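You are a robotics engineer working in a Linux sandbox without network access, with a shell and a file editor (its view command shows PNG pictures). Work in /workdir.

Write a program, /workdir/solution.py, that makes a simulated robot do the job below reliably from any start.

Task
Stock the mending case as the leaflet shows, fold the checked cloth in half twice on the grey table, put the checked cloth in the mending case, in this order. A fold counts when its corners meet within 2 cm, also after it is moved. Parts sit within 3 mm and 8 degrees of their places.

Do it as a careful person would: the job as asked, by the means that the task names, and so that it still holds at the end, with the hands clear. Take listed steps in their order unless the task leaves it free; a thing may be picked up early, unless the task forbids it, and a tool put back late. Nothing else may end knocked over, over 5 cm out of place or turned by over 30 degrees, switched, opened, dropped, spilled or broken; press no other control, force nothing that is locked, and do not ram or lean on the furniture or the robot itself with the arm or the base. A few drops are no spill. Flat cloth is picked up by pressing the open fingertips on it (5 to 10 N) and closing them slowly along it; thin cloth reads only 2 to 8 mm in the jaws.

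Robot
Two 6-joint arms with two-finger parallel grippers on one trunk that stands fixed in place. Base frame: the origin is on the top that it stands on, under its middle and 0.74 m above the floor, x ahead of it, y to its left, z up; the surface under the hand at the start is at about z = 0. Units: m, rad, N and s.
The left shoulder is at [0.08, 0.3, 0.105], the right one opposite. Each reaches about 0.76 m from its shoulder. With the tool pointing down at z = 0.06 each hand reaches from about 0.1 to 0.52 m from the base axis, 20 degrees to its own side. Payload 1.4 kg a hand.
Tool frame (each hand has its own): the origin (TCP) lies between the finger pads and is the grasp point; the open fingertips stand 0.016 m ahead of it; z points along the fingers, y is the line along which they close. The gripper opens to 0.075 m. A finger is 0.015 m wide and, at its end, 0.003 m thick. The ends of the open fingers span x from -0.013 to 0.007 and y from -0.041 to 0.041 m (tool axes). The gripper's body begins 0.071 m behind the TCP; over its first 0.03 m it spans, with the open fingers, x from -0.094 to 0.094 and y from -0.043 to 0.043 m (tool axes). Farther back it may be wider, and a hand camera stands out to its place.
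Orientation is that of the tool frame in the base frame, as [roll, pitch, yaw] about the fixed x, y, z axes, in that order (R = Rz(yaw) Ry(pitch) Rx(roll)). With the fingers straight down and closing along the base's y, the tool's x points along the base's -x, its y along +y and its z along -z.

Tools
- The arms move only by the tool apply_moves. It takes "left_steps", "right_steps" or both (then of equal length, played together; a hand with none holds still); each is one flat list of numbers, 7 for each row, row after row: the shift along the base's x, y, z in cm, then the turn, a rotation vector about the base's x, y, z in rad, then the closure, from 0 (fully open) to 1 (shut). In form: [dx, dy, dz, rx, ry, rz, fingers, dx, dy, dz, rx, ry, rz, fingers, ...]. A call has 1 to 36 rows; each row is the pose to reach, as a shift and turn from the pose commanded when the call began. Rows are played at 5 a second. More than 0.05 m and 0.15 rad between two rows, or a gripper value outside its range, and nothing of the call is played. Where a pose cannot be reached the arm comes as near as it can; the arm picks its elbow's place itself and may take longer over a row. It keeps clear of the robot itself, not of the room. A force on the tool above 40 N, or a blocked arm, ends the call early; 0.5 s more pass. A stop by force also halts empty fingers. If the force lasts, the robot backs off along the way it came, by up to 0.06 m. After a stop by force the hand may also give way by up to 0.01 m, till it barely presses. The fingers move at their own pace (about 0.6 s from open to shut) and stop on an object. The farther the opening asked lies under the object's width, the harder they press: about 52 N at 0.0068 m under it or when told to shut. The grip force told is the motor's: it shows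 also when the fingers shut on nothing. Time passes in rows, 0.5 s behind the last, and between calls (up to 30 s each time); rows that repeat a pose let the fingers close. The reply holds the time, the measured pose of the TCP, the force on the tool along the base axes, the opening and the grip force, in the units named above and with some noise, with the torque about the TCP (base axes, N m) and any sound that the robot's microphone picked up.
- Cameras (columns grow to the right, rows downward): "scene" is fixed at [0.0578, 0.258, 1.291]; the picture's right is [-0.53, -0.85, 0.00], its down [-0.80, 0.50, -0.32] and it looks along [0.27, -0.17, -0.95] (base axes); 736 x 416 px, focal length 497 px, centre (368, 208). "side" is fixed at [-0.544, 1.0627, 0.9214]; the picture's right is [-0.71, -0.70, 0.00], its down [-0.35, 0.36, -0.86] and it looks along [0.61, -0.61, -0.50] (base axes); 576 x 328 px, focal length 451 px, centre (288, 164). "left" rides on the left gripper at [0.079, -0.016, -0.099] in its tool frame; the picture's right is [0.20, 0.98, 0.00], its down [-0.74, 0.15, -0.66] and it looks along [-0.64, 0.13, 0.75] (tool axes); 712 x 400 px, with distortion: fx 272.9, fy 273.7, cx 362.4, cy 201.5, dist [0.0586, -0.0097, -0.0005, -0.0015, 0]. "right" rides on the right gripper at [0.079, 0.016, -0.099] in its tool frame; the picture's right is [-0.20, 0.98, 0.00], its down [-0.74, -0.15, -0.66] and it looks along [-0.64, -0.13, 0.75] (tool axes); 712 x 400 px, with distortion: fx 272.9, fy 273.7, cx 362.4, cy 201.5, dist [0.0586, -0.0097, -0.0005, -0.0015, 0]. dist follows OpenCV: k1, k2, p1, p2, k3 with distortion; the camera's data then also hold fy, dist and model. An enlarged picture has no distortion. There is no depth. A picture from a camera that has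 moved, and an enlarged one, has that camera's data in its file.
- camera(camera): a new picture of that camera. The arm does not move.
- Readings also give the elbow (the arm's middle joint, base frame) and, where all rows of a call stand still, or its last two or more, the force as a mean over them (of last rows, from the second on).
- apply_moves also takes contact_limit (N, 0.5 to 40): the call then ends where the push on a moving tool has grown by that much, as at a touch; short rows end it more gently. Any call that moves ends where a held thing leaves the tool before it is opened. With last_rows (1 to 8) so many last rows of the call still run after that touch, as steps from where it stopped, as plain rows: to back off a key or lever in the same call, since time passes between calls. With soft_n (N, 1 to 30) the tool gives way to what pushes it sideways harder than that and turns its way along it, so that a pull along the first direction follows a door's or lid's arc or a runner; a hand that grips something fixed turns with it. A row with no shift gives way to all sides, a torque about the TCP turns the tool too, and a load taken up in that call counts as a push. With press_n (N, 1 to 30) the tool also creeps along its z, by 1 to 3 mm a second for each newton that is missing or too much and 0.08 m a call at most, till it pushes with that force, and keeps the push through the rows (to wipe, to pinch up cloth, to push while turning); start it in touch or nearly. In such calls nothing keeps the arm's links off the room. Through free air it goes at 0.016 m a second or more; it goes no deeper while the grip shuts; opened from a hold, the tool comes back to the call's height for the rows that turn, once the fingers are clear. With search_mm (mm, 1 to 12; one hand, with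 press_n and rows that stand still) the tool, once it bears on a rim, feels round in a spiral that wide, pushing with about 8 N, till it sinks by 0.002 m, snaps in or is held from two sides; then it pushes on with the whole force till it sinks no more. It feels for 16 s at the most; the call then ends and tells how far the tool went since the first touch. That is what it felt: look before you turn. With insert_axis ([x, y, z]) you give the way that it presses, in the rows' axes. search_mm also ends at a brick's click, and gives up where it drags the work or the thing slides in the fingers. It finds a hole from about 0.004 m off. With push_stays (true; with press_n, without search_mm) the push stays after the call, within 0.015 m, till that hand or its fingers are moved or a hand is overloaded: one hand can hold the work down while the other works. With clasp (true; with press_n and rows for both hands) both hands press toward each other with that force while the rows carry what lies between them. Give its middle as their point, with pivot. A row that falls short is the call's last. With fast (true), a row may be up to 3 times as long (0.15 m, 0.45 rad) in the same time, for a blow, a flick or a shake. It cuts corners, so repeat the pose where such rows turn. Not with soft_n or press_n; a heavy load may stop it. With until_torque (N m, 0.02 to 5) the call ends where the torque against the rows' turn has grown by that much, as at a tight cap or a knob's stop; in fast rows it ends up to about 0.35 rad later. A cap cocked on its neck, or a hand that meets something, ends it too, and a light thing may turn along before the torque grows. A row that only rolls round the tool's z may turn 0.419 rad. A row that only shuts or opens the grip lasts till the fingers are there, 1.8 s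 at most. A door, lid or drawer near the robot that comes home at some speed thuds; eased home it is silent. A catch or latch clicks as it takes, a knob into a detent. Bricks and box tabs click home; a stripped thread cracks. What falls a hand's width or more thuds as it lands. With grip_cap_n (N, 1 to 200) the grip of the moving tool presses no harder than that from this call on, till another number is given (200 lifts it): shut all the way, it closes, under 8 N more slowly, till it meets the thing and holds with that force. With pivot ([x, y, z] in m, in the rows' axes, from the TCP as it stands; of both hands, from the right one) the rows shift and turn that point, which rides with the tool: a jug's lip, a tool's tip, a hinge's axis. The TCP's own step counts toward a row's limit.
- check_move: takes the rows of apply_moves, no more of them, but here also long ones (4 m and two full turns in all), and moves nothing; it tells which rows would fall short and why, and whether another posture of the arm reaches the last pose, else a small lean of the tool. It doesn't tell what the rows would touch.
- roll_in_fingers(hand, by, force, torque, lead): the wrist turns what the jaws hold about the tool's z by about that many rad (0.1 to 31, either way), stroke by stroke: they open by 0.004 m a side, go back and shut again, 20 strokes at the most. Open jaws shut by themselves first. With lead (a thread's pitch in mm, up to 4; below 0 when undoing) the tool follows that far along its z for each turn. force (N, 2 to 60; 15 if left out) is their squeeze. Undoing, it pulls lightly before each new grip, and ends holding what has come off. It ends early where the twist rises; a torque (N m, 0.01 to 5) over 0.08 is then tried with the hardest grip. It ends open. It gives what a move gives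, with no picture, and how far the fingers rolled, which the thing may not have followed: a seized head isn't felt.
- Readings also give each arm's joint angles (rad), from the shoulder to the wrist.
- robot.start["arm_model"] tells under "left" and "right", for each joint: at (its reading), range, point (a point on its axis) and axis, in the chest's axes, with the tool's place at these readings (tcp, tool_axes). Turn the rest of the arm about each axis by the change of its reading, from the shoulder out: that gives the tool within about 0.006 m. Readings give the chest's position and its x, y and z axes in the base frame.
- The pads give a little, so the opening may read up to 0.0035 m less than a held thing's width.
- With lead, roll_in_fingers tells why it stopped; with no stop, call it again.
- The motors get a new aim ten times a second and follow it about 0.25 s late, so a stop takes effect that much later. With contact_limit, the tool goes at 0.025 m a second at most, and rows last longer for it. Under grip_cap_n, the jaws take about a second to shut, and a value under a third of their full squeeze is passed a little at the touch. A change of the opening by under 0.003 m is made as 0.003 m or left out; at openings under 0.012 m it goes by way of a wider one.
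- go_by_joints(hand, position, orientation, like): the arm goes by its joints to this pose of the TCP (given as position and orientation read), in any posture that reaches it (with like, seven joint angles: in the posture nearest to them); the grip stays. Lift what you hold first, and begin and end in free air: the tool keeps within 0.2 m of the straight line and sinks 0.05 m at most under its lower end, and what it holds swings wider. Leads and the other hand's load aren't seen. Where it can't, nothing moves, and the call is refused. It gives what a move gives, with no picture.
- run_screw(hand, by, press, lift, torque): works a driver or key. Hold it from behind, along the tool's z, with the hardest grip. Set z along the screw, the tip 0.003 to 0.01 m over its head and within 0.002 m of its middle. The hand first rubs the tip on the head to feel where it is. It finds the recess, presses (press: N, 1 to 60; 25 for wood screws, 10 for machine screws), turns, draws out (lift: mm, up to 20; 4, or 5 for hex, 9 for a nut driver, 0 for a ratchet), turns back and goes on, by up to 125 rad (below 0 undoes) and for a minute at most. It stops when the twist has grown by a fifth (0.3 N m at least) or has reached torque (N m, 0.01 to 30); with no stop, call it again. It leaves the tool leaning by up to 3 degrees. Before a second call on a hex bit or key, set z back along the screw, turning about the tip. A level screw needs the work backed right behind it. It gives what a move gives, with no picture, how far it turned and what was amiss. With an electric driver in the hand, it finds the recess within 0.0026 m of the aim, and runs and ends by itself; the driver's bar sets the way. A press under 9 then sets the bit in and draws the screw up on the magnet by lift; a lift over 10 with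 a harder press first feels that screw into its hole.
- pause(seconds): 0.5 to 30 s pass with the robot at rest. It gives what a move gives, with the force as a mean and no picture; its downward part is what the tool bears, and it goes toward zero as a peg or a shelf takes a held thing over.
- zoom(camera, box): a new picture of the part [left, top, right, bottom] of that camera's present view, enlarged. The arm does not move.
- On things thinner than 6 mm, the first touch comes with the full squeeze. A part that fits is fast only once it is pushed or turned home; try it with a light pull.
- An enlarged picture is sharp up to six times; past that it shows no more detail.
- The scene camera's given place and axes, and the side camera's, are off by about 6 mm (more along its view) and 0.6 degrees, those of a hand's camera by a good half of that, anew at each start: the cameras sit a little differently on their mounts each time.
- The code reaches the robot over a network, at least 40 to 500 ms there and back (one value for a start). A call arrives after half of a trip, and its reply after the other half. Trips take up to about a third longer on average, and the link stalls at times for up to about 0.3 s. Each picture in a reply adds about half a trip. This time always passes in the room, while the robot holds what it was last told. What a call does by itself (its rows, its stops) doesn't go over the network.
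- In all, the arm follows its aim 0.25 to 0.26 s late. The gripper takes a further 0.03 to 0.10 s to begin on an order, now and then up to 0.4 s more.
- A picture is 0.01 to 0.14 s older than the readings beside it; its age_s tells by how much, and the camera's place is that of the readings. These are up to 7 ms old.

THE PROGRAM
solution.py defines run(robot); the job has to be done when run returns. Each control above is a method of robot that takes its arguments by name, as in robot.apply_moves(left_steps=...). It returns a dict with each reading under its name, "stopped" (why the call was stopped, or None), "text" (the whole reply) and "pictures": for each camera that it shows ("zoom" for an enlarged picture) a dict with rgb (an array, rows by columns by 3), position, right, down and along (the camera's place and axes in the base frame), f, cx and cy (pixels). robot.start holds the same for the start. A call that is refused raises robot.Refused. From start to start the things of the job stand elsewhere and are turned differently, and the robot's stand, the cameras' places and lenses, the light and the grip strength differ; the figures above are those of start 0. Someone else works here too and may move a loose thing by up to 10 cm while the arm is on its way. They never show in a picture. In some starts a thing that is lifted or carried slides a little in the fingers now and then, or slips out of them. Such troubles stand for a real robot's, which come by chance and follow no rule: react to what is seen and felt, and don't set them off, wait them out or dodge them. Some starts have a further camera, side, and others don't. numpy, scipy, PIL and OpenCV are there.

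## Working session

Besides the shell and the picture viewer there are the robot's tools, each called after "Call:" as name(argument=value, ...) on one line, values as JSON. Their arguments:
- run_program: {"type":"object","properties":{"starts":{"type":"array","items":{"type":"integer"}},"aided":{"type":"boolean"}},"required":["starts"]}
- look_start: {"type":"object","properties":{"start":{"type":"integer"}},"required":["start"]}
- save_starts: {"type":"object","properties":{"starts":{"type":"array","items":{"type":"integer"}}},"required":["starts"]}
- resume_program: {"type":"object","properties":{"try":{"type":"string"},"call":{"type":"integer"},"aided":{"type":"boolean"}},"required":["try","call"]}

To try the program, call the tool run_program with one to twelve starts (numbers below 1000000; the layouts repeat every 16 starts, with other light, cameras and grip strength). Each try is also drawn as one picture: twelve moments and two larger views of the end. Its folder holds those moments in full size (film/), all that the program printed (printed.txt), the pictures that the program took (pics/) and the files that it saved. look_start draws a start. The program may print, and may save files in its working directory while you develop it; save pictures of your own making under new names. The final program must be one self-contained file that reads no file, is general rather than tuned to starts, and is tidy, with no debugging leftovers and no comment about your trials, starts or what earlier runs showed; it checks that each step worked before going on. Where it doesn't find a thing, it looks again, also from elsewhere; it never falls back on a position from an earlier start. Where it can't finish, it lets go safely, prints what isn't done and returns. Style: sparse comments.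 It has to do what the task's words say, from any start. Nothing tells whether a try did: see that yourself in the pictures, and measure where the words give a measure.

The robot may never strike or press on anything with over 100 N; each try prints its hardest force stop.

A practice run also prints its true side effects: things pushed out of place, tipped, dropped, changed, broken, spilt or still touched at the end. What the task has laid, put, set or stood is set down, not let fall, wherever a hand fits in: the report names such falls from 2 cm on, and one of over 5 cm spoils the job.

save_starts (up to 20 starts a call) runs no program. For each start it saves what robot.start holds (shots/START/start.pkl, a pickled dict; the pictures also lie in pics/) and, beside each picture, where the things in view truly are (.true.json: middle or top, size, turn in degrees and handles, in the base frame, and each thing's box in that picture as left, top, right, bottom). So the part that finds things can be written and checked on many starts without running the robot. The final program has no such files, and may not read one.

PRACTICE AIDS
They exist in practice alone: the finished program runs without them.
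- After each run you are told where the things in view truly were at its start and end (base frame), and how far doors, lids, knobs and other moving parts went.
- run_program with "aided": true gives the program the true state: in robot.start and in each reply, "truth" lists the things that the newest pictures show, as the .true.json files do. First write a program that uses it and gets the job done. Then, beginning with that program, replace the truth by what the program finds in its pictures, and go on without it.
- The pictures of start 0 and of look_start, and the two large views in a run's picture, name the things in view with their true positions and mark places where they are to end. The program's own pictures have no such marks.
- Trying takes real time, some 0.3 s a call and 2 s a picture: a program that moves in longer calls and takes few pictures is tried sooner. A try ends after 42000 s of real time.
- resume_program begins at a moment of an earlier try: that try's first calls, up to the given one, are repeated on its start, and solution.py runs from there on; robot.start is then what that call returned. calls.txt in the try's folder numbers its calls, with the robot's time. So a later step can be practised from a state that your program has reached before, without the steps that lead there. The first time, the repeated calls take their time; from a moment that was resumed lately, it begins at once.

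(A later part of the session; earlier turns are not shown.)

Call:
run_program(starts=[0,157,189,173,2,6,9,13,29,45,61,77], aided=true)

```text
start 0: the program ran to its end; ended at 497 s after 270 calls; force stops 0; side effects: none; picture: runs/158_start0/film.png
truly, at the start (base frame, m): cotton spool middle [0.608, -0.289, 0.017], turned -85.0 degrees; cotton spool middle [0.57, -0.341, 0.017], turned -99.0 degrees; cotton spool middle [0.171, -0.197, 0.017], turned 55.0 degrees; cotton spool middle [0.337, -0.315, 0.017], turned 88.0 degrees; cotton spool middle [0.617, -0.213, 0.017], turned -111.0 degrees; pin pot middle [0.293, -0.381, 0.013], turned 149.0 degrees; thimble middle [0.333, -0.47, 0.011], turned -112.0 degrees; needle tube middle [0.398, -0.299, 0.031], turned 33.0 degrees; tape measure middle [0.475, -0.467, 0.008], turned -158.0 degrees; checked cloth middle [0.386, 0.232, 0.001], its own corners [[0.227, 0.417, 0.002], [0.205, 0.084, 0.001], [0.536, 0.055, 0.001], [0.559, 0.388, 0.001]], 100% lying open; grey table top [0.348, 0.08, 0.0], turned -90.0 degrees; mending case top [0.441, -0.142, 0.005], turned -90.0 degrees; mending case middle [0.398, -0.142, 0.017], turned -90.0 degrees; mending kit leaflet middle [0.647, 0.203, 0.143], turned -90.0 degrees
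truly, at the end (base frame, m): cotton spool middle [0.608, -0.289, 0.017], turned -85.0 degrees; cotton spool middle [0.57, -0.341, 0.017], turned -99.0 degrees; cotton spool middle [0.171, -0.197, 0.017], turned 55.0 degrees; cotton spool middle [0.337, -0.315, 0.017], turned 88.0 degrees; cotton spool middle [0.617, -0.213, 0.017], turned -111.0 degrees; pin pot middle [0.293, -0.381, 0.013], turned 149.0 degrees; thimble middle [0.333, -0.47, 0.011], turned -112.0 degrees; needle tube middle [0.398, -0.299, 0.031], turned 33.0 degrees; tape measure middle [0.475, -0.467, 0.008], turned -158.0 degrees; checked cloth middle [0.28, 0.136, 0.002], its own corners [[0.459, 0.078, 0.001], [0.13, 0.044, 0.001], [0.123, 0.05, 0.003], [0.444, 0.071, 0.001]], 52% lying open; grey table top [0.348, 0.08, 0.0], turned -90.0 degrees; mending case top [0.441, -0.142, 0.005], turned -90.0 degrees; mending kit leaflet middle [0.647, 0.203, 0.143], turned -90.0 degrees; mending case middle [0.398, -0.142, 0.017], turned -90.0 degrees

start 157: the program ran to its end; ended at 305 s after 207 calls; force stops 0; side effects: none; picture: runs/158_start157/film.png
truly, at the start (base frame, m): cotton spool middle [0.056, -0.473, 0.017], turned -27.0 degrees; cotton spool middle [0.288, -0.62, 0.017], turned 107.0 degrees; cotton spool middle [0.468, -0.498, 0.017], turned 150.0 degrees; cotton spool middle [0.14, -0.47, 0.017], turned 128.0 degrees; cotton spool middle [0.198, -0.545, 0.017], turned -156.0 degrees; pin pot middle [0.396, -0.567, 0.013], turned 113.0 degrees; thimble middle [0.585, -0.343, 0.011], turned 150.0 degrees; needle tube middle [0.487, -0.581, 0.031], turned -117.0 degrees; tape measure middle [0.256, -0.475, 0.008], turned 70.0 degrees;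 checked cloth middle [0.334, 0.066, 0.001], its own corners [[0.168, 0.244, 0.002], [0.159, -0.089, 0.001], [0.491, -0.105, 0.001], [0.5, 0.229, 0.001]], 100% lying open; grey table top [0.298, -0.07, 0.0], turned -90.0 degrees; mending case top [0.391, -0.292, 0.005], turned -90.0 degrees; mending kit leaflet middle [0.613, 0.055, 0.143], turned -87.0 degrees; mending case middle [0.348, -0.292, 0.017], turned -90.0 degrees
truly, at the end (base frame, m): cotton spool middle [0.056, -0.473, 0.017], turned -27.0 degrees; cotton spool middle [0.288, -0.62, 0.017], turned 107.0 degrees; cotton spool middle [0.468, -0.498, 0.017], turned 150.0 degrees; cotton spool middle [0.14, -0.47, 0.017], turned 128.0 degrees; cotton spool middle [0.198, -0.545, 0.017], turned -156.0 degrees; pin pot middle [0.396, -0.567, 0.013], turned 113.0 degrees; thimble middle [0.585, -0.343, 0.011], turned 150.0 degrees; needle tube middle [0.487, -0.581, 0.031], turned -117.0 degrees; tape measure middle [0.256, -0.475, 0.008], turned 70.0 degrees; checked cloth middle [0.336, 0.082, 0.005], its own corners [[0.27, -0.002, 0.011], [0.269, -0.008, 0.001], [0.263, -0.008, 0.002], [0.268, -0.007, 0.012]], 28% lying open; grey table top [0.298, -0.07, 0.0], turned -90.0 degrees; mending case top [0.391, -0.292, 0.005], turned -90.0 degrees; mending case middle [0.348, -0.292, 0.017], turned -90.0 degrees; mending kit leaflet middle [0.613, 0.055, 0.143], turned -87.0 degrees

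start 189: the program ran to its end; ended at 311 s after 210 calls; force stops 0; side effects: none; picture: runs/158_start189/film.png
truly, at the start (base frame, m): cotton spool middle [0.056, -0.473, 0.017], turned -27.0 degrees; cotton spool middle [0.288, -0.62, 0.017], turned 107.0 degrees; cotton spool middle [0.468, -0.498, 0.017], turned 150.0 degrees; cotton spool middle [0.14, -0.47, 0.017], turned 128.0 degrees; cotton spool middle [0.198, -0.545, 0.017], turned -156.0 degrees; pin pot middle [0.396, -0.567, 0.013], turned 113.0 degrees; thimble middle [0.585, -0.343, 0.011], turned 150.0 degrees; needle tube middle [0.487, -0.581, 0.031], turned -117.0 degrees; tape measure middle [0.256, -0.475, 0.008], turned 70.0 degrees; checked cloth middle [0.334, 0.066, 0.001], its own corners [[0.168, 0.244, 0.002], [0.159, -0.089, 0.001], [0.491, -0.105, 0.001], [0.5, 0.229, 0.001]], 100% lying open; grey table top [0.298, -0.07, 0.0], turned -90.0 degrees; mending case top [0.391, -0.292, 0.005], turned -90.0 degrees; mending kit leaflet middle [0.613, 0.055, 0.143], turned -87.0 degrees; mending case middle [0.348, -0.292, 0.017], turned -90.0 degrees
truly, at the end (base frame, m): cotton spool middle [0.056, -0.473, 0.017], turned -27.0 degrees; cotton spool middle [0.288, -0.62, 0.017], turned 107.0 degrees; cotton spool middle [0.468, -0.498, 0.017], turned 150.0 degrees; cotton spool middle [0.14, -0.47, 0.017], turned 128.0 degrees; cotton spool middle [0.198, -0.545, 0.017], turned -156.0 degrees; pin pot middle [0.396, -0.567, 0.013], turned 113.0 degrees; thimble middle [0.585, -0.343, 0.011], turned 150.0 degrees; needle tube middle [0.487, -0.581, 0.031], turned -117.0 degrees; tape measure middle [0.256, -0.475, 0.008], turned 70.0 degrees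; checked cloth middle [0.341, 0.077, 0.004], its own corners [[0.282, -0.011, 0.018], [0.271, -0.008, 0.001], [0.271, -0.016, 0.001], [0.29, 0.0, 0.009]], 28% lying open; grey table top [0.298, -0.07, 0.0], turned -90.0 degrees; mending case top [0.391, -0.292, 0.005], turned -90.0 degrees; mending case middle [0.348, -0.292, 0.017], turned -90.0 degrees; mending kit leaflet middle [0.613, 0.055, 0.143], turned -87.0 degrees

start 173: the program ran to its end; ended at 378 s after 211 calls; force stops 0; side effects: none; picture: runs/158_start173/film.png
truly, at the start (base frame, m): cotton spool middle [0.056, -0.473, 0.017], turned -27.0 degrees; cotton spool middle [0.288, -0.62, 0.017], turned 107.0 degrees; cotton spool middle [0.468, -0.498, 0.017], turned 150.0 degrees; cotton spool middle [0.14, -0.47, 0.017], turned 128.0 degrees; cotton spool middle [0.198, -0.545, 0.017], turned -156.0 degrees; pin pot middle [0.396, -0.567, 0.013], turned 113.0 degrees; thimble middle [0.585, -0.343, 0.011], turned 150.0 degrees; needle tube middle [0.487, -0.581, 0.031], turned -117.0 degrees; tape measure middle [0.256, -0.475, 0.008], turned 70.0 degrees; checked cloth middle [0.334, 0.066, 0.001], its own corners [[0.168, 0.244, 0.002], [0.159, -0.089, 0.001], [0.491, -0.105, 0.001], [0.5, 0.229, 0.001]], 100% lying open; grey table top [0.298, -0.07, 0.0], turned -90.0 degrees; mending case top [0.391, -0.292, 0.005], turned -90.0 degrees; mending kit leaflet middle [0.613, 0.055, 0.143], turned -87.0 degrees; mending case middle [0.348, -0.292, 0.017], turned -90.0 degrees
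truly, at the end (base frame, m): cotton spool middle [0.056, -0.473, 0.017], turned -27.0 degrees; cotton spool middle [0.288, -0.62, 0.017], turned 107.0 degrees; cotton spool middle [0.468, -0.498, 0.017], turned 150.0 degrees; cotton spool middle [0.14, -0.47, 0.017], turned 128.0 degrees; cotton spool middle [0.198, -0.545, 0.017], turned -156.0 degrees; pin pot middle [0.396, -0.567, 0.013], turned 113.0 degrees; thimble middle [0.585, -0.343, 0.011], turned 150.0 degrees; needle tube middle [0.487, -0.581, 0.031], turned -117.0 degrees; tape measure middle [0.256, -0.475, 0.008], turned 70.0 degrees; checked cloth middle [0.336, 0.079, 0.005], its own corners [[0.281, -0.001, 0.012], [0.257, -0.001, 0.001], [0.249, 0.001, 0.001], [0.247, 0.012, 0.012]], 29% lying open; grey table top [0.298, -0.07, 0.0], turned -90.0 degrees; mending case top [0.391, -0.292, 0.005], turned -90.0 degrees; mending case middle [0.348, -0.292, 0.017], turned -90.0 degrees; mending kit leaflet middle [0.613, 0.055, 0.143], turned -87.0 degrees

start 2: the program ran to its end; ended at 278 s after 186 calls; force stops 0; side effects: none; picture: runs/158_start2/film.png
truly, at the start (base frame, m): cotton spool middle [0.306, -0.59, 0.017], turned 42.0 degrees; cotton spool middle [0.118, -0.582, 0.017], turned -128.0 degrees; cotton spool middle [0.396, -0.587, 0.017], turned -150.0 degrees; cotton spool middle [-0.015, -0.398, 0.017], turned 23.0 degrees; cotton spool middle [0.114, -0.524, 0.017], turned 66.0 degrees; pin pot middle [0.403, -0.642, 0.013], turned 72.0 degrees; thimble middle [0.24, -0.616, 0.011], turned 137.0 degrees; needle tube middle [0.537, -0.478, 0.031], turned -17.0 degrees; tape measure middle [0.127, -0.659, 0.008], turned 171.0 degrees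; checked cloth middle [0.277, -0.04, 0.001], its own corners [[0.059, 0.07, 0.002], [0.166, -0.246, 0.001], [0.483, -0.146, 0.001], [0.377, 0.17, 0.001]], 100% lying open; grey table top [0.298, -0.17, 0.0], turned -90.0 degrees; mending case top [0.391, -0.392, 0.005], turned -90.0 degrees; mending case middle [0.348, -0.392, 0.017], turned -90.0 degrees; mending kit leaflet middle [0.613, -0.023, 0.143], turned -88.0 degrees
truly, at the end (base frame, m): cotton spool middle [0.306, -0.59, 0.017], turned 42.0 degrees; cotton spool middle [0.118, -0.582, 0.017], turned -128.0 degrees; cotton spool middle [0.396, -0.587, 0.017], turned -150.0 degrees; cotton spool middle [-0.015, -0.398, 0.017], turned 23.0 degrees; cotton spool middle [0.114, -0.524, 0.017], turned 66.0 degrees; pin pot middle [0.403, -0.642, 0.013], turned 72.0 degrees; thimble middle [0.24, -0.616, 0.011], turned 137.0 degrees; needle tube middle [0.537, -0.478, 0.031], turned -17.0 degrees; tape measure middle [0.127, -0.659, 0.008], turned 171.0 degrees; checked cloth middle [0.336, 0.026, 0.007], its own corners [[0.285, -0.059, 0.012], [0.275, -0.063, 0.001], [0.272, -0.065, 0.002], [0.265, -0.062, 0.013]], 27% lying open; grey table top [0.298, -0.17, 0.0], turned -90.0 degrees; mending case top [0.391, -0.392, 0.005], turned -90.0 degrees; mending case middle [0.348, -0.392, 0.017], turned -90.0 degrees; mending kit leaflet middle [0.613, -0.023, 0.143], turned -88.0 degrees

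start 6: the program ran to its end; ended at 430 s after 286 calls; force stops 0; side effects: none; picture: runs/158_start6/film.png
truly, at the start (base frame, m): cotton spool middle [0.381, -0.362, 0.017], turned -148.0 degrees; cotton spool middle [0.199, -0.219, 0.017], turned 176.0 degrees; cotton spool middle [0.358, -0.48, 0.017], turned -150.0 degrees; cotton spool middle [0.137, -0.377, 0.017], turned 28.0 degrees; cotton spool middle [0.444, -0.449, 0.017], turned 179.0 degrees; pin pot middle [0.237, -0.303, 0.013], turned 19.0 degrees; thimble middle [0.129, -0.243, 0.011], turned -41.0 degrees; needle tube middle [0.496, -0.3, 0.031], turned -67.0 degrees; tape measure middle [0.555, -0.318, 0.008], turned -37.0 degrees; checked cloth middle [0.4, 0.235, 0.001], its own corners [[0.222, 0.401, 0.002], [0.237, 0.067, 0.001], [0.569, 0.076, 0.001], [0.554, 0.409, 0.001]], 100% lying open; grey table top [0.348, 0.08, 0.0], turned -90.0 degrees; mending case top [0.441, -0.142, 0.005], turned -90.0 degrees; mending case middle [0.398, -0.142, 0.017], turned -90.0 degrees; mending kit leaflet middle [0.666, 0.253, 0.143], turned -89.0 degrees
truly, at the end (base frame, m): cotton spool middle [0.381, -0.362, 0.017], turned -148.0 degrees; cotton spool middle [0.199, -0.219, 0.017], turned 176.0 degrees; cotton spool middle [0.358, -0.48, 0.017], turned -150.0 degrees; cotton spool middle [0.137, -0.377, 0.017], turned 28.0 degrees; pin pot middle [0.237, -0.303, 0.013], turned 19.0 degrees; thimble middle [0.129, -0.243, 0.011], turned -41.0 degrees; needle tube middle [0.496, -0.3, 0.031], turned -67.0 degrees; tape measure middle [0.555, -0.318, 0.008], turned -37.0 degrees; checked cloth middle [0.314, 0.152, 0.004], its own corners [[0.261, 0.067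, 0.01], [0.246, 0.059, 0.001], [0.231, 0.065, 0.001], [0.257, 0.058, 0.013]], 30% lying open; grey table top [0.348, 0.08, 0.0], turned -90.0 degrees; mending case top [0.441, -0.142, 0.005], turned -90.0 degrees; mending case middle [0.398, -0.142, 0.017], turned -90.0 degrees

start 9: the program ran to its end; ended at 330 s after 186 calls; force stops 0; side effects: none; picture: runs/158_start9/film.png
truly, at the start (base frame, m): cotton spool middle [0.367, -0.557, 0.017], turned -92.0 degrees; cotton spool middle [0.422, -0.606, 0.017], turned 103.0 degrees; cotton spool middle [0.454, -0.67, 0.017], turned 170.0 degrees; cotton spool middle [0.14, -0.508, 0.017], turned 2.0 degrees; cotton spool middle [0.188, -0.489, 0.017], turned 12.0 degrees; pin pot middle [0.661, -0.443, 0.013], turned 84.0 degrees; thimble middle [0.395, -0.515, 0.011], turned 91.0 degrees; needle tube middle [0.45, -0.559, 0.031], turned -173.0 degrees; tape measure middle [0.298, -0.525, 0.008], turned -175.0 degrees; checked cloth middle [0.336, 0.042, 0.001], its own corners [[0.105, 0.118, 0.002], [0.256, -0.179, 0.001], [0.555, -0.034, 0.001], [0.404, 0.264, 0.001]], 100% lying open; grey table top [0.348, -0.12, 0.0], turned -90.0 degrees; mending case top [0.441, -0.342, 0.005], turned -90.0 degrees; mending kit leaflet middle [0.66, 0.069, 0.143], turned -92.0 degrees; mending case middle [0.398, -0.342, 0.017], turned -90.0 degrees
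truly, at the end (base frame, m): cotton spool middle [0.367, -0.557, 0.017], turned -92.0 degrees; cotton spool middle [0.422, -0.606, 0.017], turned 103.0 degrees; cotton spool middle [0.454, -0.67, 0.017], turned 170.0 degrees; cotton spool middle [0.14, -0.508, 0.017], turned 2.0 degrees; cotton spool middle [0.188, -0.489, 0.017], turned 12.0 degrees; pin pot middle [0.661, -0.443, 0.013], turned 84.0 degrees; thimble middle [0.395, -0.515, 0.011], turned 91.0 degrees; needle tube middle [0.45, -0.559, 0.031], turned -173.0 degrees; tape measure middle [0.298, -0.525, 0.008], turned -175.0 degrees; checked cloth middle [0.339, 0.051, 0.005], its own corners [[0.268, -0.034, 0.01], [0.273, -0.034, 0.001], [0.264, -0.032, 0.001], [0.263, -0.036, 0.009]], 28% lying open; grey table top [0.348, -0.12, 0.0], turned -90.0 degrees; mending case top [0.441, -0.342, 0.005], turned -90.0 degrees; mending case middle [0.398, -0.342, 0.017], turned -90.0 degrees; mending kit leaflet middle [0.66, 0.069, 0.143], turned -92.0 degrees

start 13: the program ran to its end; ended at 311 s after 192 calls; force stops 0; side effects: none; picture: runs/158_start13/film.png
truly, at the start (base frame, m): cotton spool middle [0.056, -0.473, 0.017], turned -27.0 degrees; cotton spool middle [0.288, -0.62, 0.017], turned 107.0 degrees; cotton spool middle [0.468, -0.498, 0.017], turned 150.0 degrees; cotton spool middle [0.14, -0.47, 0.017], turned 128.0 degrees; cotton spool middle [0.198, -0.545, 0.017], turned -156.0 degrees; pin pot middle [0.396, -0.567, 0.013], turned 113.0 degrees; thimble middle [0.585, -0.343, 0.011], turned 150.0 degrees; needle tube middle [0.487, -0.581, 0.031], turned -117.0 degrees; tape measure middle [0.256, -0.475, 0.008], turned 70.0 degrees;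 checked cloth middle [0.334, 0.066, 0.001], its own corners [[0.168, 0.244, 0.002], [0.159, -0.089, 0.001], [0.491, -0.105, 0.001], [0.5, 0.229, 0.001]], 100% lying open; grey table top [0.298, -0.07, 0.0], turned -90.0 degrees; mending case top [0.391, -0.292, 0.005], turned -90.0 degrees; mending kit leaflet middle [0.613, 0.055, 0.143], turned -87.0 degrees
truly, at the end (base frame, m): cotton spool middle [0.056, -0.473, 0.017], turned -27.0 degrees; cotton spool middle [0.288, -0.62, 0.017], turned 107.0 degrees; cotton spool middle [0.468, -0.498, 0.017], turned 150.0 degrees; cotton spool middle [0.198, -0.545, 0.017], turned -156.0 degrees; pin pot middle [0.396, -0.567, 0.013], turned 113.0 degrees; thimble middle [0.585, -0.343, 0.011], turned 150.0 degrees; needle tube middle [0.487, -0.581, 0.031], turned -117.0 degrees; tape measure middle [0.256, -0.475, 0.008], turned 70.0 degrees; checked cloth middle [0.312, 0.094, 0.005], its own corners [[0.259, 0.009, 0.015], [0.237, 0.006, 0.001], [0.231, 0.006, 0.002], [0.25, 0.007, 0.013]], 29% lying open; grey table top [0.298, -0.07, 0.0], turned -90.0 degrees; mending case top [0.391, -0.292, 0.005], turned -90.0 degrees; mending case middle [0.348, -0.292, 0.017], turned -90.0 degrees; mending kit leaflet middle [0.613, 0.055, 0.143], turned -87.0 degrees

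start 29: the program ran to its end; ended at 295 s after 188 calls; force stops 0; side effects: none; picture: runs/158_start29/film.png
truly, at the start (base frame, m): cotton spool middle [0.056, -0.473, 0.017], turned -27.0 degrees; cotton spool middle [0.288, -0.62, 0.017], turned 107.0 degrees; cotton spool middle [0.468, -0.498, 0.017], turned 150.0 degrees; cotton spool middle [0.14, -0.47, 0.017], turned 128.0 degrees; cotton spool middle [0.198, -0.545, 0.017], turned -156.0 degrees; pin pot middle [0.396, -0.567, 0.013], turned 113.0 degrees; thimble middle [0.585, -0.343, 0.011], turned 150.0 degrees; needle tube middle [0.487, -0.581, 0.031], turned -117.0 degrees; tape measure middle [0.256, -0.475, 0.008], turned 70.0 degrees; checked cloth middle [0.334, 0.066, 0.001], its own corners [[0.168, 0.244, 0.002], [0.159, -0.089, 0.001], [0.491, -0.105, 0.001], [0.5, 0.229, 0.001]], 100% lying open; grey table top [0.298, -0.07, 0.0], turned -90.0 degrees; mending case top [0.391, -0.292, 0.005], turned -90.0 degrees; mending kit leaflet middle [0.613, 0.055, 0.143], turned -87.0 degrees
truly, at the end (base frame, m): cotton spool middle [0.056, -0.473, 0.017], turned -27.0 degrees; cotton spool middle [0.288, -0.62, 0.017], turned 107.0 degrees; cotton spool middle [0.468, -0.498, 0.017], turned 150.0 degrees; cotton spool middle [0.14, -0.47, 0.017], turned 128.0 degrees; cotton spool middle [0.198, -0.545, 0.017], turned -156.0 degrees; pin pot middle [0.396, -0.567, 0.013], turned 113.0 degrees; thimble middle [0.585, -0.343, 0.011], turned 150.0 degrees; needle tube middle [0.487, -0.581, 0.031], turned -117.0 degrees; tape measure middle [0.256, -0.475, 0.008], turned 70.0 degrees; checked cloth middle [0.338, 0.069, 0.005], its own corners [[0.273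, -0.021, 0.012], [0.274, -0.018, 0.001], [0.267, -0.018, 0.002], [0.271, -0.024, 0.009]], 28% lying open; grey table top [0.298, -0.07, 0.0], turned -90.0 degrees; mending case top [0.391, -0.292, 0.005], turned -90.0 degrees; mending case middle [0.348, -0.292, 0.017], turned -90.0 degrees; mending kit leaflet middle [0.613, 0.055, 0.143], turned -87.0 degrees

start 45: the program ran to its end; ended at 301 s after 192 calls; force stops 0; side effects: none; picture: runs/158_start45/film.png
truly, at the start (base frame, m): cotton spool middle [0.056, -0.473, 0.017], turned -27.0 degrees; cotton spool middle [0.288, -0.62, 0.017], turned 107.0 degrees; cotton spool middle [0.468, -0.498, 0.017], turned 150.0 degrees; cotton spool middle [0.14, -0.47, 0.017], turned 128.0 degrees; cotton spool middle [0.198, -0.545, 0.017], turned -156.0 degrees; pin pot middle [0.396, -0.567, 0.013], turned 113.0 degrees; thimble middle [0.585, -0.343, 0.011], turned 150.0 degrees; needle tube middle [0.487, -0.581, 0.031], turned -117.0 degrees; tape measure middle [0.256, -0.475, 0.008], turned 70.0 degrees; checked cloth middle [0.334, 0.066, 0.001], its own corners [[0.168, 0.244, 0.002], [0.159, -0.089, 0.001], [0.491, -0.105, 0.001], [0.5, 0.229, 0.001]], 100% lying open; grey table top [0.298, -0.07, 0.0], turned -90.0 degrees; mending case top [0.391, -0.292, 0.005], turned -90.0 degrees; mending kit leaflet middle [0.613, 0.055, 0.143], turned -87.0 degrees
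truly, at the end (base frame, m): cotton spool middle [0.056, -0.473, 0.017], turned -27.0 degrees; cotton spool middle [0.288, -0.62, 0.017], turned 107.0 degrees; cotton spool middle [0.468, -0.498, 0.017], turned 150.0 degrees; pin pot middle [0.396, -0.567, 0.013], turned 113.0 degrees; thimble middle [0.585, -0.343, 0.011], turned 150.0 degrees; needle tube middle [0.487, -0.581, 0.031], turned -117.0 degrees; tape measure middle [0.256, -0.475, 0.008], turned 70.0 degrees; checked cloth middle [0.336, 0.077, 0.005], its own corners [[0.266, -0.005, 0.013], [0.265, -0.006, 0.001], [0.254, -0.003, 0.001], [0.26, -0.005, 0.012]], 28% lying open; grey table top [0.298, -0.07, 0.0], turned -90.0 degrees; mending case top [0.391, -0.292, 0.005], turned -90.0 degrees; mending case middle [0.348, -0.292, 0.017], turned -90.0 degrees; mending kit leaflet middle [0.613, 0.055, 0.143], turned -87.0 degrees

start 61: the program ran to its end; ended at 300 s after 191 calls; force stops 0; side effects: none; picture: runs/158_start61/film.png
truly, at the start (base frame, m): cotton spool middle [0.056, -0.473, 0.017], turned -27.0 degrees; cotton spool middle [0.288, -0.62, 0.017], turned 107.0 degrees; cotton spool middle [0.468, -0.498, 0.017], turned 150.0 degrees; cotton spool middle [0.14, -0.47, 0.017], turned 128.0 degrees; cotton spool middle [0.198, -0.545, 0.017], turned -156.0 degrees; pin pot middle [0.396, -0.567, 0.013], turned 113.0 degrees; thimble middle [0.585, -0.343, 0.011], turned 150.0 degrees; needle tube middle [0.487, -0.581, 0.031], turned -117.0 degrees; tape measure middle [0.256, -0.475, 0.008], turned 70.0 degrees; checked cloth middle [0.334, 0.066, 0.001], its own corners [[0.168, 0.244, 0.002], [0.159, -0.089, 0.001], [0.491, -0.105, 0.001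], [0.5, 0.229, 0.001]], 100% lying open; grey table top [0.298, -0.07, 0.0], turned -90.0 degrees; mending case top [0.391, -0.292, 0.005], turned -90.0 degrees; mending kit leaflet middle [0.613, 0.055, 0.143], turned -87.0 degrees
truly, at the end (base frame, m): cotton spool middle [0.056, -0.473, 0.017], turned -27.0 degrees; cotton spool middle [0.288, -0.62, 0.017], turned 107.0 degrees; cotton spool middle [0.468, -0.498, 0.017], turned 150.0 degrees; cotton spool middle [0.14, -0.47, 0.017], turned 128.0 degrees; cotton spool middle [0.198, -0.545, 0.017], turned -156.0 degrees; pin pot middle [0.396, -0.567, 0.013], turned 113.0 degrees; thimble middle [0.585, -0.343, 0.011], turned 150.0 degrees; needle tube middle [0.487, -0.581, 0.031], turned -117.0 degrees; tape measure middle [0.256, -0.475, 0.008], turned 70.0 degrees; checked cloth middle [0.356, 0.082, 0.004], its own corners [[0.292, -0.002, 0.013], [0.286, -0.004, 0.001], [0.278, -0.002, 0.001], [0.283, -0.005, 0.013]], 29% lying open; grey table top [0.298, -0.07, 0.0], turned -90.0 degrees; mending case top [0.391, -0.292, 0.005], turned -90.0 degrees; mending case middle [0.348, -0.292, 0.017], turned -90.0 degrees; mending kit leaflet middle [0.613, 0.055, 0.143], turned -87.0 degrees

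start 77: the program ran to its end; ended at 281 s after 189 calls; force stops 0; side effects: none; picture: runs/158_start77/film.png
truly, at the start (base frame, m): cotton spool middle [0.056, -0.473, 0.017], turned -27.0 degrees; cotton spool middle [0.288, -0.62, 0.017], turned 107.0 degrees; cotton spool middle [0.468, -0.498, 0.017], turned 150.0 degrees; cotton spool middle [0.14, -0.47, 0.017], turned 128.0 degrees; cotton spool middle [0.198, -0.545, 0.017], turned -156.0 degrees; pin pot middle [0.396, -0.567, 0.013], turned 113.0 degrees; thimble middle [0.585, -0.343, 0.011], turned 150.0 degrees; needle tube middle [0.487, -0.581, 0.031], turned -117.0 degrees; tape measure middle [0.256, -0.475, 0.008], turned 70.0 degrees; checked cloth middle [0.334, 0.066, 0.001], its own corners [[0.168, 0.244, 0.002], [0.159, -0.089, 0.001], [0.491, -0.105, 0.001], [0.5, 0.229, 0.001]], 100% lying open; grey table top [0.298, -0.07, 0.0], turned -90.0 degrees; mending case top [0.391, -0.292, 0.005], turned -90.0 degrees; mending kit leaflet middle [0.613, 0.055, 0.143], turned -87.0 degrees
truly, at the end (base frame, m): cotton spool middle [0.056, -0.473, 0.017], turned -27.0 degrees; cotton spool middle [0.288, -0.62, 0.017], turned 107.0 degrees; cotton spool middle [0.468, -0.498, 0.017], turned 150.0 degrees; cotton spool middle [0.198, -0.545, 0.017], turned -156.0 degrees; pin pot middle [0.396, -0.567, 0.013], turned 113.0 degrees; thimble middle [0.585, -0.343, 0.011], turned 150.0 degrees; needle tube middle [0.487, -0.581, 0.031], turned -117.0 degrees; tape measure middle [0.256, -0.475, 0.008], turned 70.0 degrees; checked cloth middle [0.334, 0.074, 0.004], its own corners [[0.264, -0.012, 0.012], [0.262, -0.007, 0.001], [0.254, -0.007, 0.002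], [0.255, -0.01, 0.012]], 28% lying open; grey table top [0.298, -0.07, 0.0], turned -90.0 degrees; mending case top [0.391, -0.292, 0.005], turned -90.0 degrees; mending case middle [0.348, -0.292, 0.017], turned -90.0 degrees; mending kit leaflet middle [0.613, 0.055, 0.143], turned -87.0 degrees
```

```bash
cd /workdir && sed -i "s/G\['cloth_evidence'\]=lambda v,p:np.ones(len(p))/G['cloth_evidence']=lambda v,p:-np.ones(len(p))/" mock.py; python3 f11.py 158; for d in runs/158_*; do echo "${d#runs/158_start}: $(sed -n '/STATE ready2/,/STATE fold2/p' $d/log.txt | grep -E 'behind|GAP|TROUB|CRASH' | sed -E 's/^[0-9]+ [0-9]+s +(NOTE behind)?//' | cut -c1-150 | tr '\n' '|')"; done; for s in 0 189 173; do echo == $s; sed -n '/STATE ready2/,/STATE fold2/p' runs/158_start$s/log.txt | grep -E 'now (pressed|shut|checked)|corner r' | sed -E 's/^[0-9]+ [0-9]+s +//' | cut -c1-170 | head -8; done
```

```text
158/2 dp 30,17 in 34,36 tip -5,9 g 2.8 2.5 sz -6,0 L 24 > 12,5,10 -8,2,12 M 20
158/29 dp 33,19 in 32,34 tip -10,8 g 2.1 2.1 sz 14,12 L 14 > 2,-3,10 0,-6,8 M 12
158/13 dp 34,22 in 31,30 tip -7,6 g 2.6 2.6 sz 1,12 L 33 > 25,3,14 16,1,12 M 31
158/157 dp 34,20 in 30,31 tip -13,4 g 2.9 2.7 sz 11,22 L 20 > 4,6,10 2,1,10 M 12
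158/45 dp 34,19 in 31,30 tip -7,5 g 2.9 2.7 sz 11,13 L 26 > 6,0,12 0,0,11 M 17
158/173 dp 35,21 in 30,30 tip -16,1 g 2.9 2.5 sz 7,10 L 38 > 28,-1,11 -6,12,11 M 36
158/189 dp 35,25 in 30,31 tip -10,5 g 2.7 1.9 sz -3,-2 L 22 > 11,1,17 19,12,8 M 26
158/61 dp 35,22 in 28,27 tip -7,9 g 3.0 3.0 sz 10,21 L 20 > 10,1,12 1,-2,12 M 18
158/77 dp 35,21 in 26,27 tip -9,9 g 2.9 2.2 sz 11,16 L 20 > 6,-5,10 -3,-3,10 M 15
158/9 dp 35,21 in 29,31 tip -6,7 g 2.7 2.0 sz 11,18 L 15 > 0,-1,9 -6,-3,8 M 12
0: GAP 3.8 2.2| 0.5942|GAP 3.8 0.0| 0.43|GAP 3.8 0.0| 0.3671|GAP 3.8 0.0| 0.343|TROUBLE the fingers did not catch the cloth [('persist', 2371), ('fold_twice', 2284), ('fold', 2276), ('make', 2099), ('take_up', 1938)]|TROUBLE the right arm fell short [('persist', 2371), ('fold_twice', 2284), ('fold', 2271), ('arrange', 2263), ('slide', 2253), ('carry', 1270), ('play|CRASH Stopped('the right arm fell short') [('run', 2568), ('persist', 2375), ('recover', 2366), ('withdraw', 1087), ('glide', 1081), ('follow', 1078),|
13: GAP 2.6 2.6| 0.0|
157: GAP 2.9 2.7| 0.0|
173: GAP 2.9 2.5| 0.0|
189: GAP 2.7 1.9| 0.2271|
2: GAP 2.8 2.5| 0.0|
29: GAP 2.1 2.1| 0.0|
45: GAP 2.9 2.7| 0.0|
6: GAP 2.5 2.2| 0.0|TROUBLE a fold did not come out right [('persist', 2371), ('fold_twice', 2286)]|
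61: GAP 3.0 3.0| 0.0|
77: GAP 2.9 2.2| 0.0|
9: GAP 2.7 2.0| 0.0|
== 0
corner r see_corners 0:3,1,1 3:-9,1,3
now pressed 457,87,1 127,40,1 120,47,3 445,86,3 | 422,224,2 442,113,3
now shut 461,94,1 138,38,1 131,44,3 444,94,2 | 409,218,3 427,113,3
now checked 462,110,1 138,38,1 131,43,3 415,88,8 | 391,217,22 404,112,17
corner r see_corners 0:1,4,1 3:-23,-1,3
now pressed 464,106,1 138,38,1 131,43,3 444,102,9 | 406,219,12 448,127,5
now shut 472,109,1 147,33,1 140,39,3 456,96,5 | 406,219,12 448,127,6
now checked 470,115,1 147,33,1 140,39,3 458,105,1 | 395,219,22 416,124,13
== 189
corner r see_corners 0:2,-2,1 3:-9,-3,3
now pressed 466,-22,1 135,-40,2 132,-42,3 456,-23,3 | 442,120,2 451,8,2
now shut 445,-22,1 140,-40,2 140,-45,2 456,-12,2 | 429,118,2 441,10,4
now checked 452,-19,1 139,-40,2 141,-46,3 434,-8,11 | 414,115,22 420,10,18
corner r see_corners 1:7,6,2 2:8,-0,2
corner r see_corners 1:3,7,1 2:4,1,2
corner r see_corners 1:2,7,1 2:3,1,2
corner r see_corners 0:19,16,33 1:3,9,1 2:4,1,1 3:29,20,19
== 173
corner r see_corners 0:1,-1,1 3:-12,-2,3
now pressed 468,-17,1 138,-41,1 131,-36,2 454,-17,3 | 436,124,2 453,13,3
now shut 448,1,10 139,-41,1 133,-37,3 450,-1,13 | 420,118,3 437,14,3
now checked 435,-2,18 139,-41,1 133,-37,3 435,-3,19 | 407,119,22 421,13,20
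corner r see_corners 1:9,4,1 2:3,8,3
corner r see_corners 1:7,2,1 2:0,6,3
corner r see_corners 1:6,3,1 2:-0,7,2
corner r see_corners 0:34,3,12 1:10,0,1 2:2,2,1 3:-0,17,10
```

```bash
cd /workdir
cat > e.py <<'E'
from ed import *
f='5_robot.py'
between(f,"    def pressing(self, tool, force):","    def leaning(",'''    def pressing(self, tool, force, push=0 * Z):
        """The pose to command so that the soft joints press the fingertips down with this force, and push them aside."""
        joints = backward(self.root, tool)
        levers = (tip(forward(self.root, joints + 1e-4 * np.eye(6))) - tip(tool)) / 1e-4
        return forward(self.root, joints + levers @ (push - force * Z) / STIFFNESS)

''')
f='7_cloth.py'
sub(f,"covered > .25","covered > .12")
sub(f,".75 * goal + .25 * self.LANDING",".55 * goal + .45 * self.LANDING")
E
python3 e.py; sed -i "s/LEAD=self.LEAD\*(attempt==0)/LEAD=self.LEAD/; s/ \* self.onward), T.get('force',9))/ * self.onward), T.get('force',9), T['push']*(1 if lead is None else lead\/LEAD)*self.onward)/" x/c27.py; grep -n push x/c27.py
cat > x/var.py <<'E'
VAR={n:dict(half=.163, LANDING=-.027, LEAD=.005, push=3) for n in (0,157,189,173,2,13)}
E
python3 bx.py x/var.py x/c27.py x/c19.py && timeout 500 python3 -u mock.py 0 2>&1 | grep -v TIGHT | tail -3
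```

```text
15:            return arm.pressing(shifted(tool(arm, 0, gap), (LEAD if lead is None else lead) * self.onward), T.get('force',9), T['push']*(1 if lead is None else lead/LEAD)*self.onward)
2570 lines
== 0
16 27s  slide [0.3    0.1698 0.    ] -0.2 left right [0.33 0.34 0.29 0.29] [0.33 0.1  0.25 0.06] expect sheet [307. 174.] 0.02 [340. 340.] 0.93
68 152s  slide [0.285  0.1348 0.    ] -1.5708 left right [0.32 0.3  0.4  0.13] [0.32 0.06 0.16 0.13] expect sheet [288. 135.] -1.50 [166. 333.] 1.00
```

Call:
run_program(starts=[0,157,189,173,2,13], aided=true)

```text
start 0: the program ran to its end; ended at 438 s after 221 calls; force stops 0; side effects: none; picture: runs/159_start0/film.png
truly, at the start (base frame, m): cotton spool middle [0.608, -0.289, 0.017], turned -85.0 degrees; cotton spool middle [0.57, -0.341, 0.017], turned -99.0 degrees; cotton spool middle [0.171, -0.197, 0.017], turned 55.0 degrees; cotton spool middle [0.337, -0.315, 0.017], turned 88.0 degrees; cotton spool middle [0.617, -0.213, 0.017], turned -111.0 degrees; pin pot middle [0.293, -0.381, 0.013], turned 149.0 degrees; thimble middle [0.333, -0.47, 0.011], turned -112.0 degrees; needle tube middle [0.398, -0.299, 0.031], turned 33.0 degrees; tape measure middle [0.475, -0.467, 0.008], turned -158.0 degrees; checked cloth middle [0.386, 0.232, 0.001], its own corners [[0.227, 0.417, 0.002], [0.205, 0.084, 0.001], [0.536, 0.055, 0.001], [0.559, 0.388, 0.001]], 100% lying open; grey table top [0.348, 0.08, 0.0], turned -90.0 degrees; mending case top [0.441, -0.142, 0.005], turned -90.0 degrees; mending case middle [0.398, -0.142, 0.017], turned -90.0 degrees; mending kit leaflet middle [0.647, 0.203, 0.143], turned -90.0 degrees
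truly, at the end (base frame, m): cotton spool middle [0.608, -0.289, 0.017], turned -85.0 degrees; cotton spool middle [0.57, -0.341, 0.017], turned -99.0 degrees; cotton spool middle [0.171, -0.197, 0.017], turned 55.0 degrees; cotton spool middle [0.337, -0.315, 0.017], turned 88.0 degrees; cotton spool middle [0.617, -0.213, 0.017], turned -111.0 degrees; pin pot middle [0.293, -0.381, 0.013], turned 149.0 degrees; needle tube middle [0.398, -0.299, 0.031], turned 33.0 degrees; tape measure middle [0.475, -0.467, 0.008], turned -158.0 degrees; checked cloth middle [0.342, 0.165, 0.006], its own corners [[0.28, 0.076, 0.009], [0.286, 0.076, 0.001], [0.277, 0.078, 0.001], [0.285, 0.06, 0.009]], 28% lying open; grey table top [0.348, 0.08, 0.0], turned -90.0 degrees; mending case top [0.441, -0.142, 0.005], turned -90.0 degrees; mending case middle [0.398, -0.142, 0.017], turned -90.0 degrees

start 157: the program ran to its end; ended at 301 s after 192 calls; force stops 0; side effects: none; picture: runs/159_start157/film.png
truly, at the start (base frame, m): cotton spool middle [0.056, -0.473, 0.017], turned -27.0 degrees; cotton spool middle [0.288, -0.62, 0.017], turned 107.0 degrees; cotton spool middle [0.468, -0.498, 0.017], turned 150.0 degrees; cotton spool middle [0.14, -0.47, 0.017], turned 128.0 degrees; cotton spool middle [0.198, -0.545, 0.017], turned -156.0 degrees; pin pot middle [0.396, -0.567, 0.013], turned 113.0 degrees; thimble middle [0.585, -0.343, 0.011], turned 150.0 degrees; needle tube middle [0.487, -0.581, 0.031], turned -117.0 degrees; tape measure middle [0.256, -0.475, 0.008], turned 70.0 degrees; checked cloth middle [0.334, 0.066, 0.001], its own corners [[0.168, 0.244, 0.002], [0.159, -0.089, 0.001], [0.491, -0.105, 0.001],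 [0.5, 0.229, 0.001]], 100% lying open; grey table top [0.298, -0.07, 0.0], turned -90.0 degrees; mending case top [0.391, -0.292, 0.005], turned -90.0 degrees; mending kit leaflet middle [0.613, 0.055, 0.143], turned -87.0 degrees; mending case middle [0.348, -0.292, 0.017], turned -90.0 degrees
truly, at the end (base frame, m): cotton spool middle [0.056, -0.473, 0.017], turned -27.0 degrees; cotton spool middle [0.288, -0.62, 0.017], turned 107.0 degrees; cotton spool middle [0.468, -0.498, 0.017], turned 150.0 degrees; cotton spool middle [0.14, -0.47, 0.017], turned 128.0 degrees; cotton spool middle [0.198, -0.545, 0.017], turned -156.0 degrees; pin pot middle [0.396, -0.567, 0.013], turned 113.0 degrees; thimble middle [0.585, -0.343, 0.011], turned 150.0 degrees; needle tube middle [0.487, -0.581, 0.031], turned -117.0 degrees; tape measure middle [0.256, -0.475, 0.008], turned 70.0 degrees; checked cloth middle [0.35, 0.085, 0.006], its own corners [[0.352, 0.131, 0.009], [0.28, -0.003, 0.001], [0.273, -0.003, 0.002], [0.278, -0.004, 0.014]], 27% lying open; grey table top [0.298, -0.07, 0.0], turned -90.0 degrees; mending case top [0.391, -0.292, 0.005], turned -90.0 degrees; mending case middle [0.348, -0.292, 0.017], turned -90.0 degrees; mending kit leaflet middle [0.613, 0.055, 0.143], turned -87.0 degrees

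start 189: the program ran to its end; ended at 305 s after 192 calls; force stops 0; side effects: none; picture: runs/159_start189/film.png
truly, at the start (base frame, m): cotton spool middle [0.056, -0.473, 0.017], turned -27.0 degrees; cotton spool middle [0.288, -0.62, 0.017], turned 107.0 degrees; cotton spool middle [0.468, -0.498, 0.017], turned 150.0 degrees; cotton spool middle [0.14, -0.47, 0.017], turned 128.0 degrees; cotton spool middle [0.198, -0.545, 0.017], turned -156.0 degrees; pin pot middle [0.396, -0.567, 0.013], turned 113.0 degrees; thimble middle [0.585, -0.343, 0.011], turned 150.0 degrees; needle tube middle [0.487, -0.581, 0.031], turned -117.0 degrees; tape measure middle [0.256, -0.475, 0.008], turned 70.0 degrees; checked cloth middle [0.334, 0.066, 0.001], its own corners [[0.168, 0.244, 0.002], [0.159, -0.089, 0.001], [0.491, -0.105, 0.001], [0.5, 0.229, 0.001]], 100% lying open; grey table top [0.298, -0.07, 0.0], turned -90.0 degrees; mending case top [0.391, -0.292, 0.005], turned -90.0 degrees; mending kit leaflet middle [0.613, 0.055, 0.143], turned -87.0 degrees; mending case middle [0.348, -0.292, 0.017], turned -90.0 degrees
truly, at the end (base frame, m): cotton spool middle [0.056, -0.473, 0.017], turned -27.0 degrees; cotton spool middle [0.288, -0.62, 0.017], turned 107.0 degrees; cotton spool middle [0.468, -0.498, 0.017], turned 150.0 degrees; cotton spool middle [0.14, -0.47, 0.017], turned 128.0 degrees; cotton spool middle [0.198, -0.545, 0.017], turned -156.0 degrees; pin pot middle [0.396, -0.567, 0.013], turned 113.0 degrees; thimble middle [0.585, -0.343, 0.011], turned 150.0 degrees; needle tube middle [0.487, -0.581, 0.031], turned -117.0 degrees; tape measure middle [0.256, -0.475, 0.008], turned 70.0 degrees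; checked cloth middle [0.335, 0.084, 0.005], its own corners [[0.266, -0.003, 0.013], [0.27, -0.003, 0.001], [0.267, -0.007, 0.002], [0.262, -0.005, 0.011]], 27% lying open; grey table top [0.298, -0.07, 0.0], turned -90.0 degrees; mending case top [0.391, -0.292, 0.005], turned -90.0 degrees; mending case middle [0.348, -0.292, 0.017], turned -90.0 degrees; mending kit leaflet middle [0.613, 0.055, 0.143], turned -87.0 degrees

start 173: the program ran to its end; ended at 360 s after 193 calls; force stops 0; side effects: none; picture: runs/159_start173/film.png
truly, at the start (base frame, m): cotton spool middle [0.056, -0.473, 0.017], turned -27.0 degrees; cotton spool middle [0.288, -0.62, 0.017], turned 107.0 degrees; cotton spool middle [0.468, -0.498, 0.017], turned 150.0 degrees; cotton spool middle [0.14, -0.47, 0.017], turned 128.0 degrees; cotton spool middle [0.198, -0.545, 0.017], turned -156.0 degrees; pin pot middle [0.396, -0.567, 0.013], turned 113.0 degrees; thimble middle [0.585, -0.343, 0.011], turned 150.0 degrees; needle tube middle [0.487, -0.581, 0.031], turned -117.0 degrees; tape measure middle [0.256, -0.475, 0.008], turned 70.0 degrees; checked cloth middle [0.334, 0.066, 0.001], its own corners [[0.168, 0.244, 0.002], [0.159, -0.089, 0.001], [0.491, -0.105, 0.001], [0.5, 0.229, 0.001]], 100% lying open; grey table top [0.298, -0.07, 0.0], turned -90.0 degrees; mending case top [0.391, -0.292, 0.005], turned -90.0 degrees; mending kit leaflet middle [0.613, 0.055, 0.143], turned -87.0 degrees; mending case middle [0.348, -0.292, 0.017], turned -90.0 degrees
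truly, at the end (base frame, m): cotton spool middle [0.056, -0.473, 0.017], turned -27.0 degrees; cotton spool middle [0.288, -0.62, 0.017], turned 107.0 degrees; cotton spool middle [0.468, -0.498, 0.017], turned 150.0 degrees; cotton spool middle [0.14, -0.47, 0.017], turned 128.0 degrees; cotton spool middle [0.198, -0.545, 0.017], turned -156.0 degrees; pin pot middle [0.396, -0.567, 0.013], turned 113.0 degrees; thimble middle [0.585, -0.343, 0.011], turned 150.0 degrees; needle tube middle [0.487, -0.581, 0.031], turned -117.0 degrees; tape measure middle [0.256, -0.475, 0.008], turned 70.0 degrees; checked cloth middle [0.339, 0.086, 0.005], its own corners [[0.272, -0.001, 0.014], [0.27, 0.003, 0.001], [0.267, -0.004, 0.001], [0.269, -0.003, 0.012]], 28% lying open; grey table top [0.298, -0.07, 0.0], turned -90.0 degrees; mending case top [0.391, -0.292, 0.005], turned -90.0 degrees; mending case middle [0.348, -0.292, 0.017], turned -90.0 degrees; mending kit leaflet middle [0.613, 0.055, 0.143], turned -87.0 degrees

start 2: the program ran to its end; ended at 277 s after 186 calls; force stops 0; side effects: none; picture: runs/159_start2/film.png
truly, at the start (base frame, m): cotton spool middle [0.306, -0.59, 0.017], turned 42.0 degrees; cotton spool middle [0.118, -0.582, 0.017], turned -128.0 degrees; cotton spool middle [0.396, -0.587, 0.017], turned -150.0 degrees; cotton spool middle [-0.015, -0.398, 0.017], turned 23.0 degrees; cotton spool middle [0.114, -0.524, 0.017], turned 66.0 degrees; pin pot middle [0.403, -0.642, 0.013], turned 72.0 degrees; thimble middle [0.24, -0.616, 0.011], turned 137.0 degrees; needle tube middle [0.537, -0.478, 0.031], turned -17.0 degrees; tape measure middle [0.127, -0.659, 0.008], turned 171.0 degrees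; checked cloth middle [0.277, -0.04, 0.001], its own corners [[0.059, 0.07, 0.002], [0.166, -0.246, 0.001], [0.483, -0.146, 0.001], [0.377, 0.17, 0.001]], 100% lying open; grey table top [0.298, -0.17, 0.0], turned -90.0 degrees; mending case top [0.391, -0.392, 0.005], turned -90.0 degrees; mending case middle [0.348, -0.392, 0.017], turned -90.0 degrees; mending kit leaflet middle [0.613, -0.023, 0.143], turned -88.0 degrees
truly, at the end (base frame, m): cotton spool middle [0.306, -0.59, 0.017], turned 42.0 degrees; cotton spool middle [0.118, -0.582, 0.017], turned -128.0 degrees; cotton spool middle [0.396, -0.587, 0.017], turned -150.0 degrees; cotton spool middle [-0.015, -0.398, 0.017], turned 23.0 degrees; cotton spool middle [0.114, -0.524, 0.017], turned 66.0 degrees; pin pot middle [0.403, -0.642, 0.013], turned 72.0 degrees; thimble middle [0.24, -0.616, 0.011], turned 137.0 degrees; needle tube middle [0.537, -0.478, 0.031], turned -17.0 degrees; tape measure middle [0.127, -0.659, 0.008], turned 171.0 degrees; checked cloth middle [0.324, 0.015, 0.004], its own corners [[0.253, -0.065, 0.013], [0.251, -0.069, 0.001], [0.243, -0.068, 0.002], [0.246, -0.067, 0.013]], 28% lying open; grey table top [0.298, -0.17, 0.0], turned -90.0 degrees; mending case top [0.391, -0.392, 0.005], turned -90.0 degrees; mending case middle [0.348, -0.392, 0.017], turned -90.0 degrees

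start 13: the program ran to its end; ended at 309 s after 192 calls; force stops 0; side effects: none; picture: runs/159_start13/film.png
truly, at the start (base frame, m): cotton spool middle [0.056, -0.473, 0.017], turned -27.0 degrees; cotton spool middle [0.288, -0.62, 0.017], turned 107.0 degrees; cotton spool middle [0.468, -0.498, 0.017], turned 150.0 degrees; cotton spool middle [0.14, -0.47, 0.017], turned 128.0 degrees; cotton spool middle [0.198, -0.545, 0.017], turned -156.0 degrees; pin pot middle [0.396, -0.567, 0.013], turned 113.0 degrees; thimble middle [0.585, -0.343, 0.011], turned 150.0 degrees; needle tube middle [0.487, -0.581, 0.031], turned -117.0 degrees; tape measure middle [0.256, -0.475, 0.008], turned 70.0 degrees; checked cloth middle [0.334, 0.066, 0.001], its own corners [[0.168, 0.244, 0.002], [0.159, -0.089, 0.001], [0.491, -0.105, 0.001], [0.5, 0.229, 0.001]], 100% lying open; grey table top [0.298, -0.07, 0.0], turned -90.0 degrees; mending case top [0.391, -0.292, 0.005], turned -90.0 degrees; mending kit leaflet middle [0.613, 0.055, 0.143], turned -87.0 degrees
truly, at the end (base frame, m): cotton spool middle [0.056, -0.473, 0.017], turned -27.0 degrees; cotton spool middle [0.288, -0.62, 0.017], turned 107.0 degrees; cotton spool middle [0.468, -0.498, 0.017], turned 150.0 degrees; cotton spool middle [0.198, -0.545, 0.017], turned -156.0 degrees; pin pot middle [0.396, -0.567, 0.013], turned 113.0 degrees; thimble middle [0.585, -0.343, 0.011], turned 150.0 degrees; needle tube middle [0.487, -0.581, 0.031], turned -117.0 degrees; tape measure middle [0.256, -0.475, 0.008], turned 70.0 degrees; checked cloth middle [0.321, 0.082, 0.005], its own corners [[0.251, -0.002, 0.014], [0.249, -0.001, 0.001], [0.244, -0.003, 0.002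], [0.248, -0.003, 0.011]], 28% lying open; grey table top [0.298, -0.07, 0.0], turned -90.0 degrees; mending case top [0.391, -0.292, 0.005], turned -90.0 degrees; mending case middle [0.348, -0.292, 0.017], turned -90.0 degrees; mending kit leaflet middle [0.613, 0.055, 0.143], turned -87.0 degrees
```

```bash
cd /workdir && python3 f11.py 159; python3 f12.py 159 r | sed 's/sh.: 3//'; for s in 157; do echo == $s; sed -n '/STATE ready2/,/STATE fold2/p' runs/159_start$s/log.txt | grep -E 'now (pressed|shut|checked|lift|low)|behind|GAP' | sed -E 's/^[0-9]+ [0-9]+s +//' | cut -c1-170 | head -8; done; python3 t79.py right raised .15 4 159/157 158/189 158/0 159/189
```

```text
159/2 dp 30,17 in 34,34 tip -23,2 g 2.8 2.8 sz 14,15 L 20 > 6,4,12 -1,2,12 M 15
159/0 dp 32,20 in 30,33 tip -26,2 g 3.4 3.1 sz 11,0 L 16 > -2,-1,8 4,-17,8 M 21
159/13 dp 32,21 in 31,33 tip -25,0 g 2.8 2.6 sz 10,12 L 16 > 4,0,12 2,-1,10 M 13
159/173 dp 34,24 in 30,34 tip -24,2 g 2.9 2.9 sz 11,17 L 19 > 4,0,13 0,-2,11 M 14
159/189 dp 35,23 in 29,30 tip -22,1 g 2.7 1.9 sz 11,17 L 16 > -2,2,12 -6,0,10 M 12
0  r tilt -57 -52 -49 -53 -55 -69 -88 -106 -118 | x -2 -3 -6 -4 -4 -9 -9 | z 3.0 3.2 2.8 3.1 3.1 3.0 2.9 2.6
13  r tilt -58 -60 -60 -60 -62 -74 -95 -78 -110 | x -1 -2 -4 -3 -5 -2 -8 | z 4.0 4.2 4.1 3.8 4.0 3.9 7.4 3.7
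157  r tilt -58 -55 -57 -60 -63 -79 -96 -80 -105 | x -1 -3 -5 -6 -6 -2 -8 | z 3.2 3.3 3.5 3.3 3.1 2.9 6.7 2.6
173  r tilt -54 -65 -60 -64 -62 -72 -95 -106 -121 | x -1 -3 -4 -2 -4 -7 -7 | z 3.9 3.8 3.2 3.4 3.2 3.4 3.3 3.1
189  r tilt -56 -58 -56 -62 -62 -71 -93 -99 -110 | x -1 -3 -4 -3 -4 -7 -5 | z 3.5 3.7 3.2 3.2 3.3 3.0 3.3 3.0
2  r tilt -53 -54 -56 -58 -57 -66 -89 -86 -109 | x -1 -2 -4 -3 -4 -2 -6 | z 5.7 5.5 5.5 5.3 5.6 5.3 8.1 5.2
== 157
now pressed 467,-16,1 135,-39,1 129,-37,3 453,-18,2 | 440,126,2 455,15,2
now shut 442,-12,1 137,-37,1 130,-35,3 448,-6,7 | 419,123,2 430,18,2
GAP 2.9 1.8
NOTE behind 0.0
now checked 443,-11,4 137,-37,1 130,-35,3 428,-10,27 | 408,122,20 414,17,17
now lift 457,35,1 137,-37,1 131,-36,3 413,-16,81 | 399,122,73 406,16,69
now low 455,127,3 249,-11,1 243,-10,3 357,0,60 | 360,138,50 360,31,46
```

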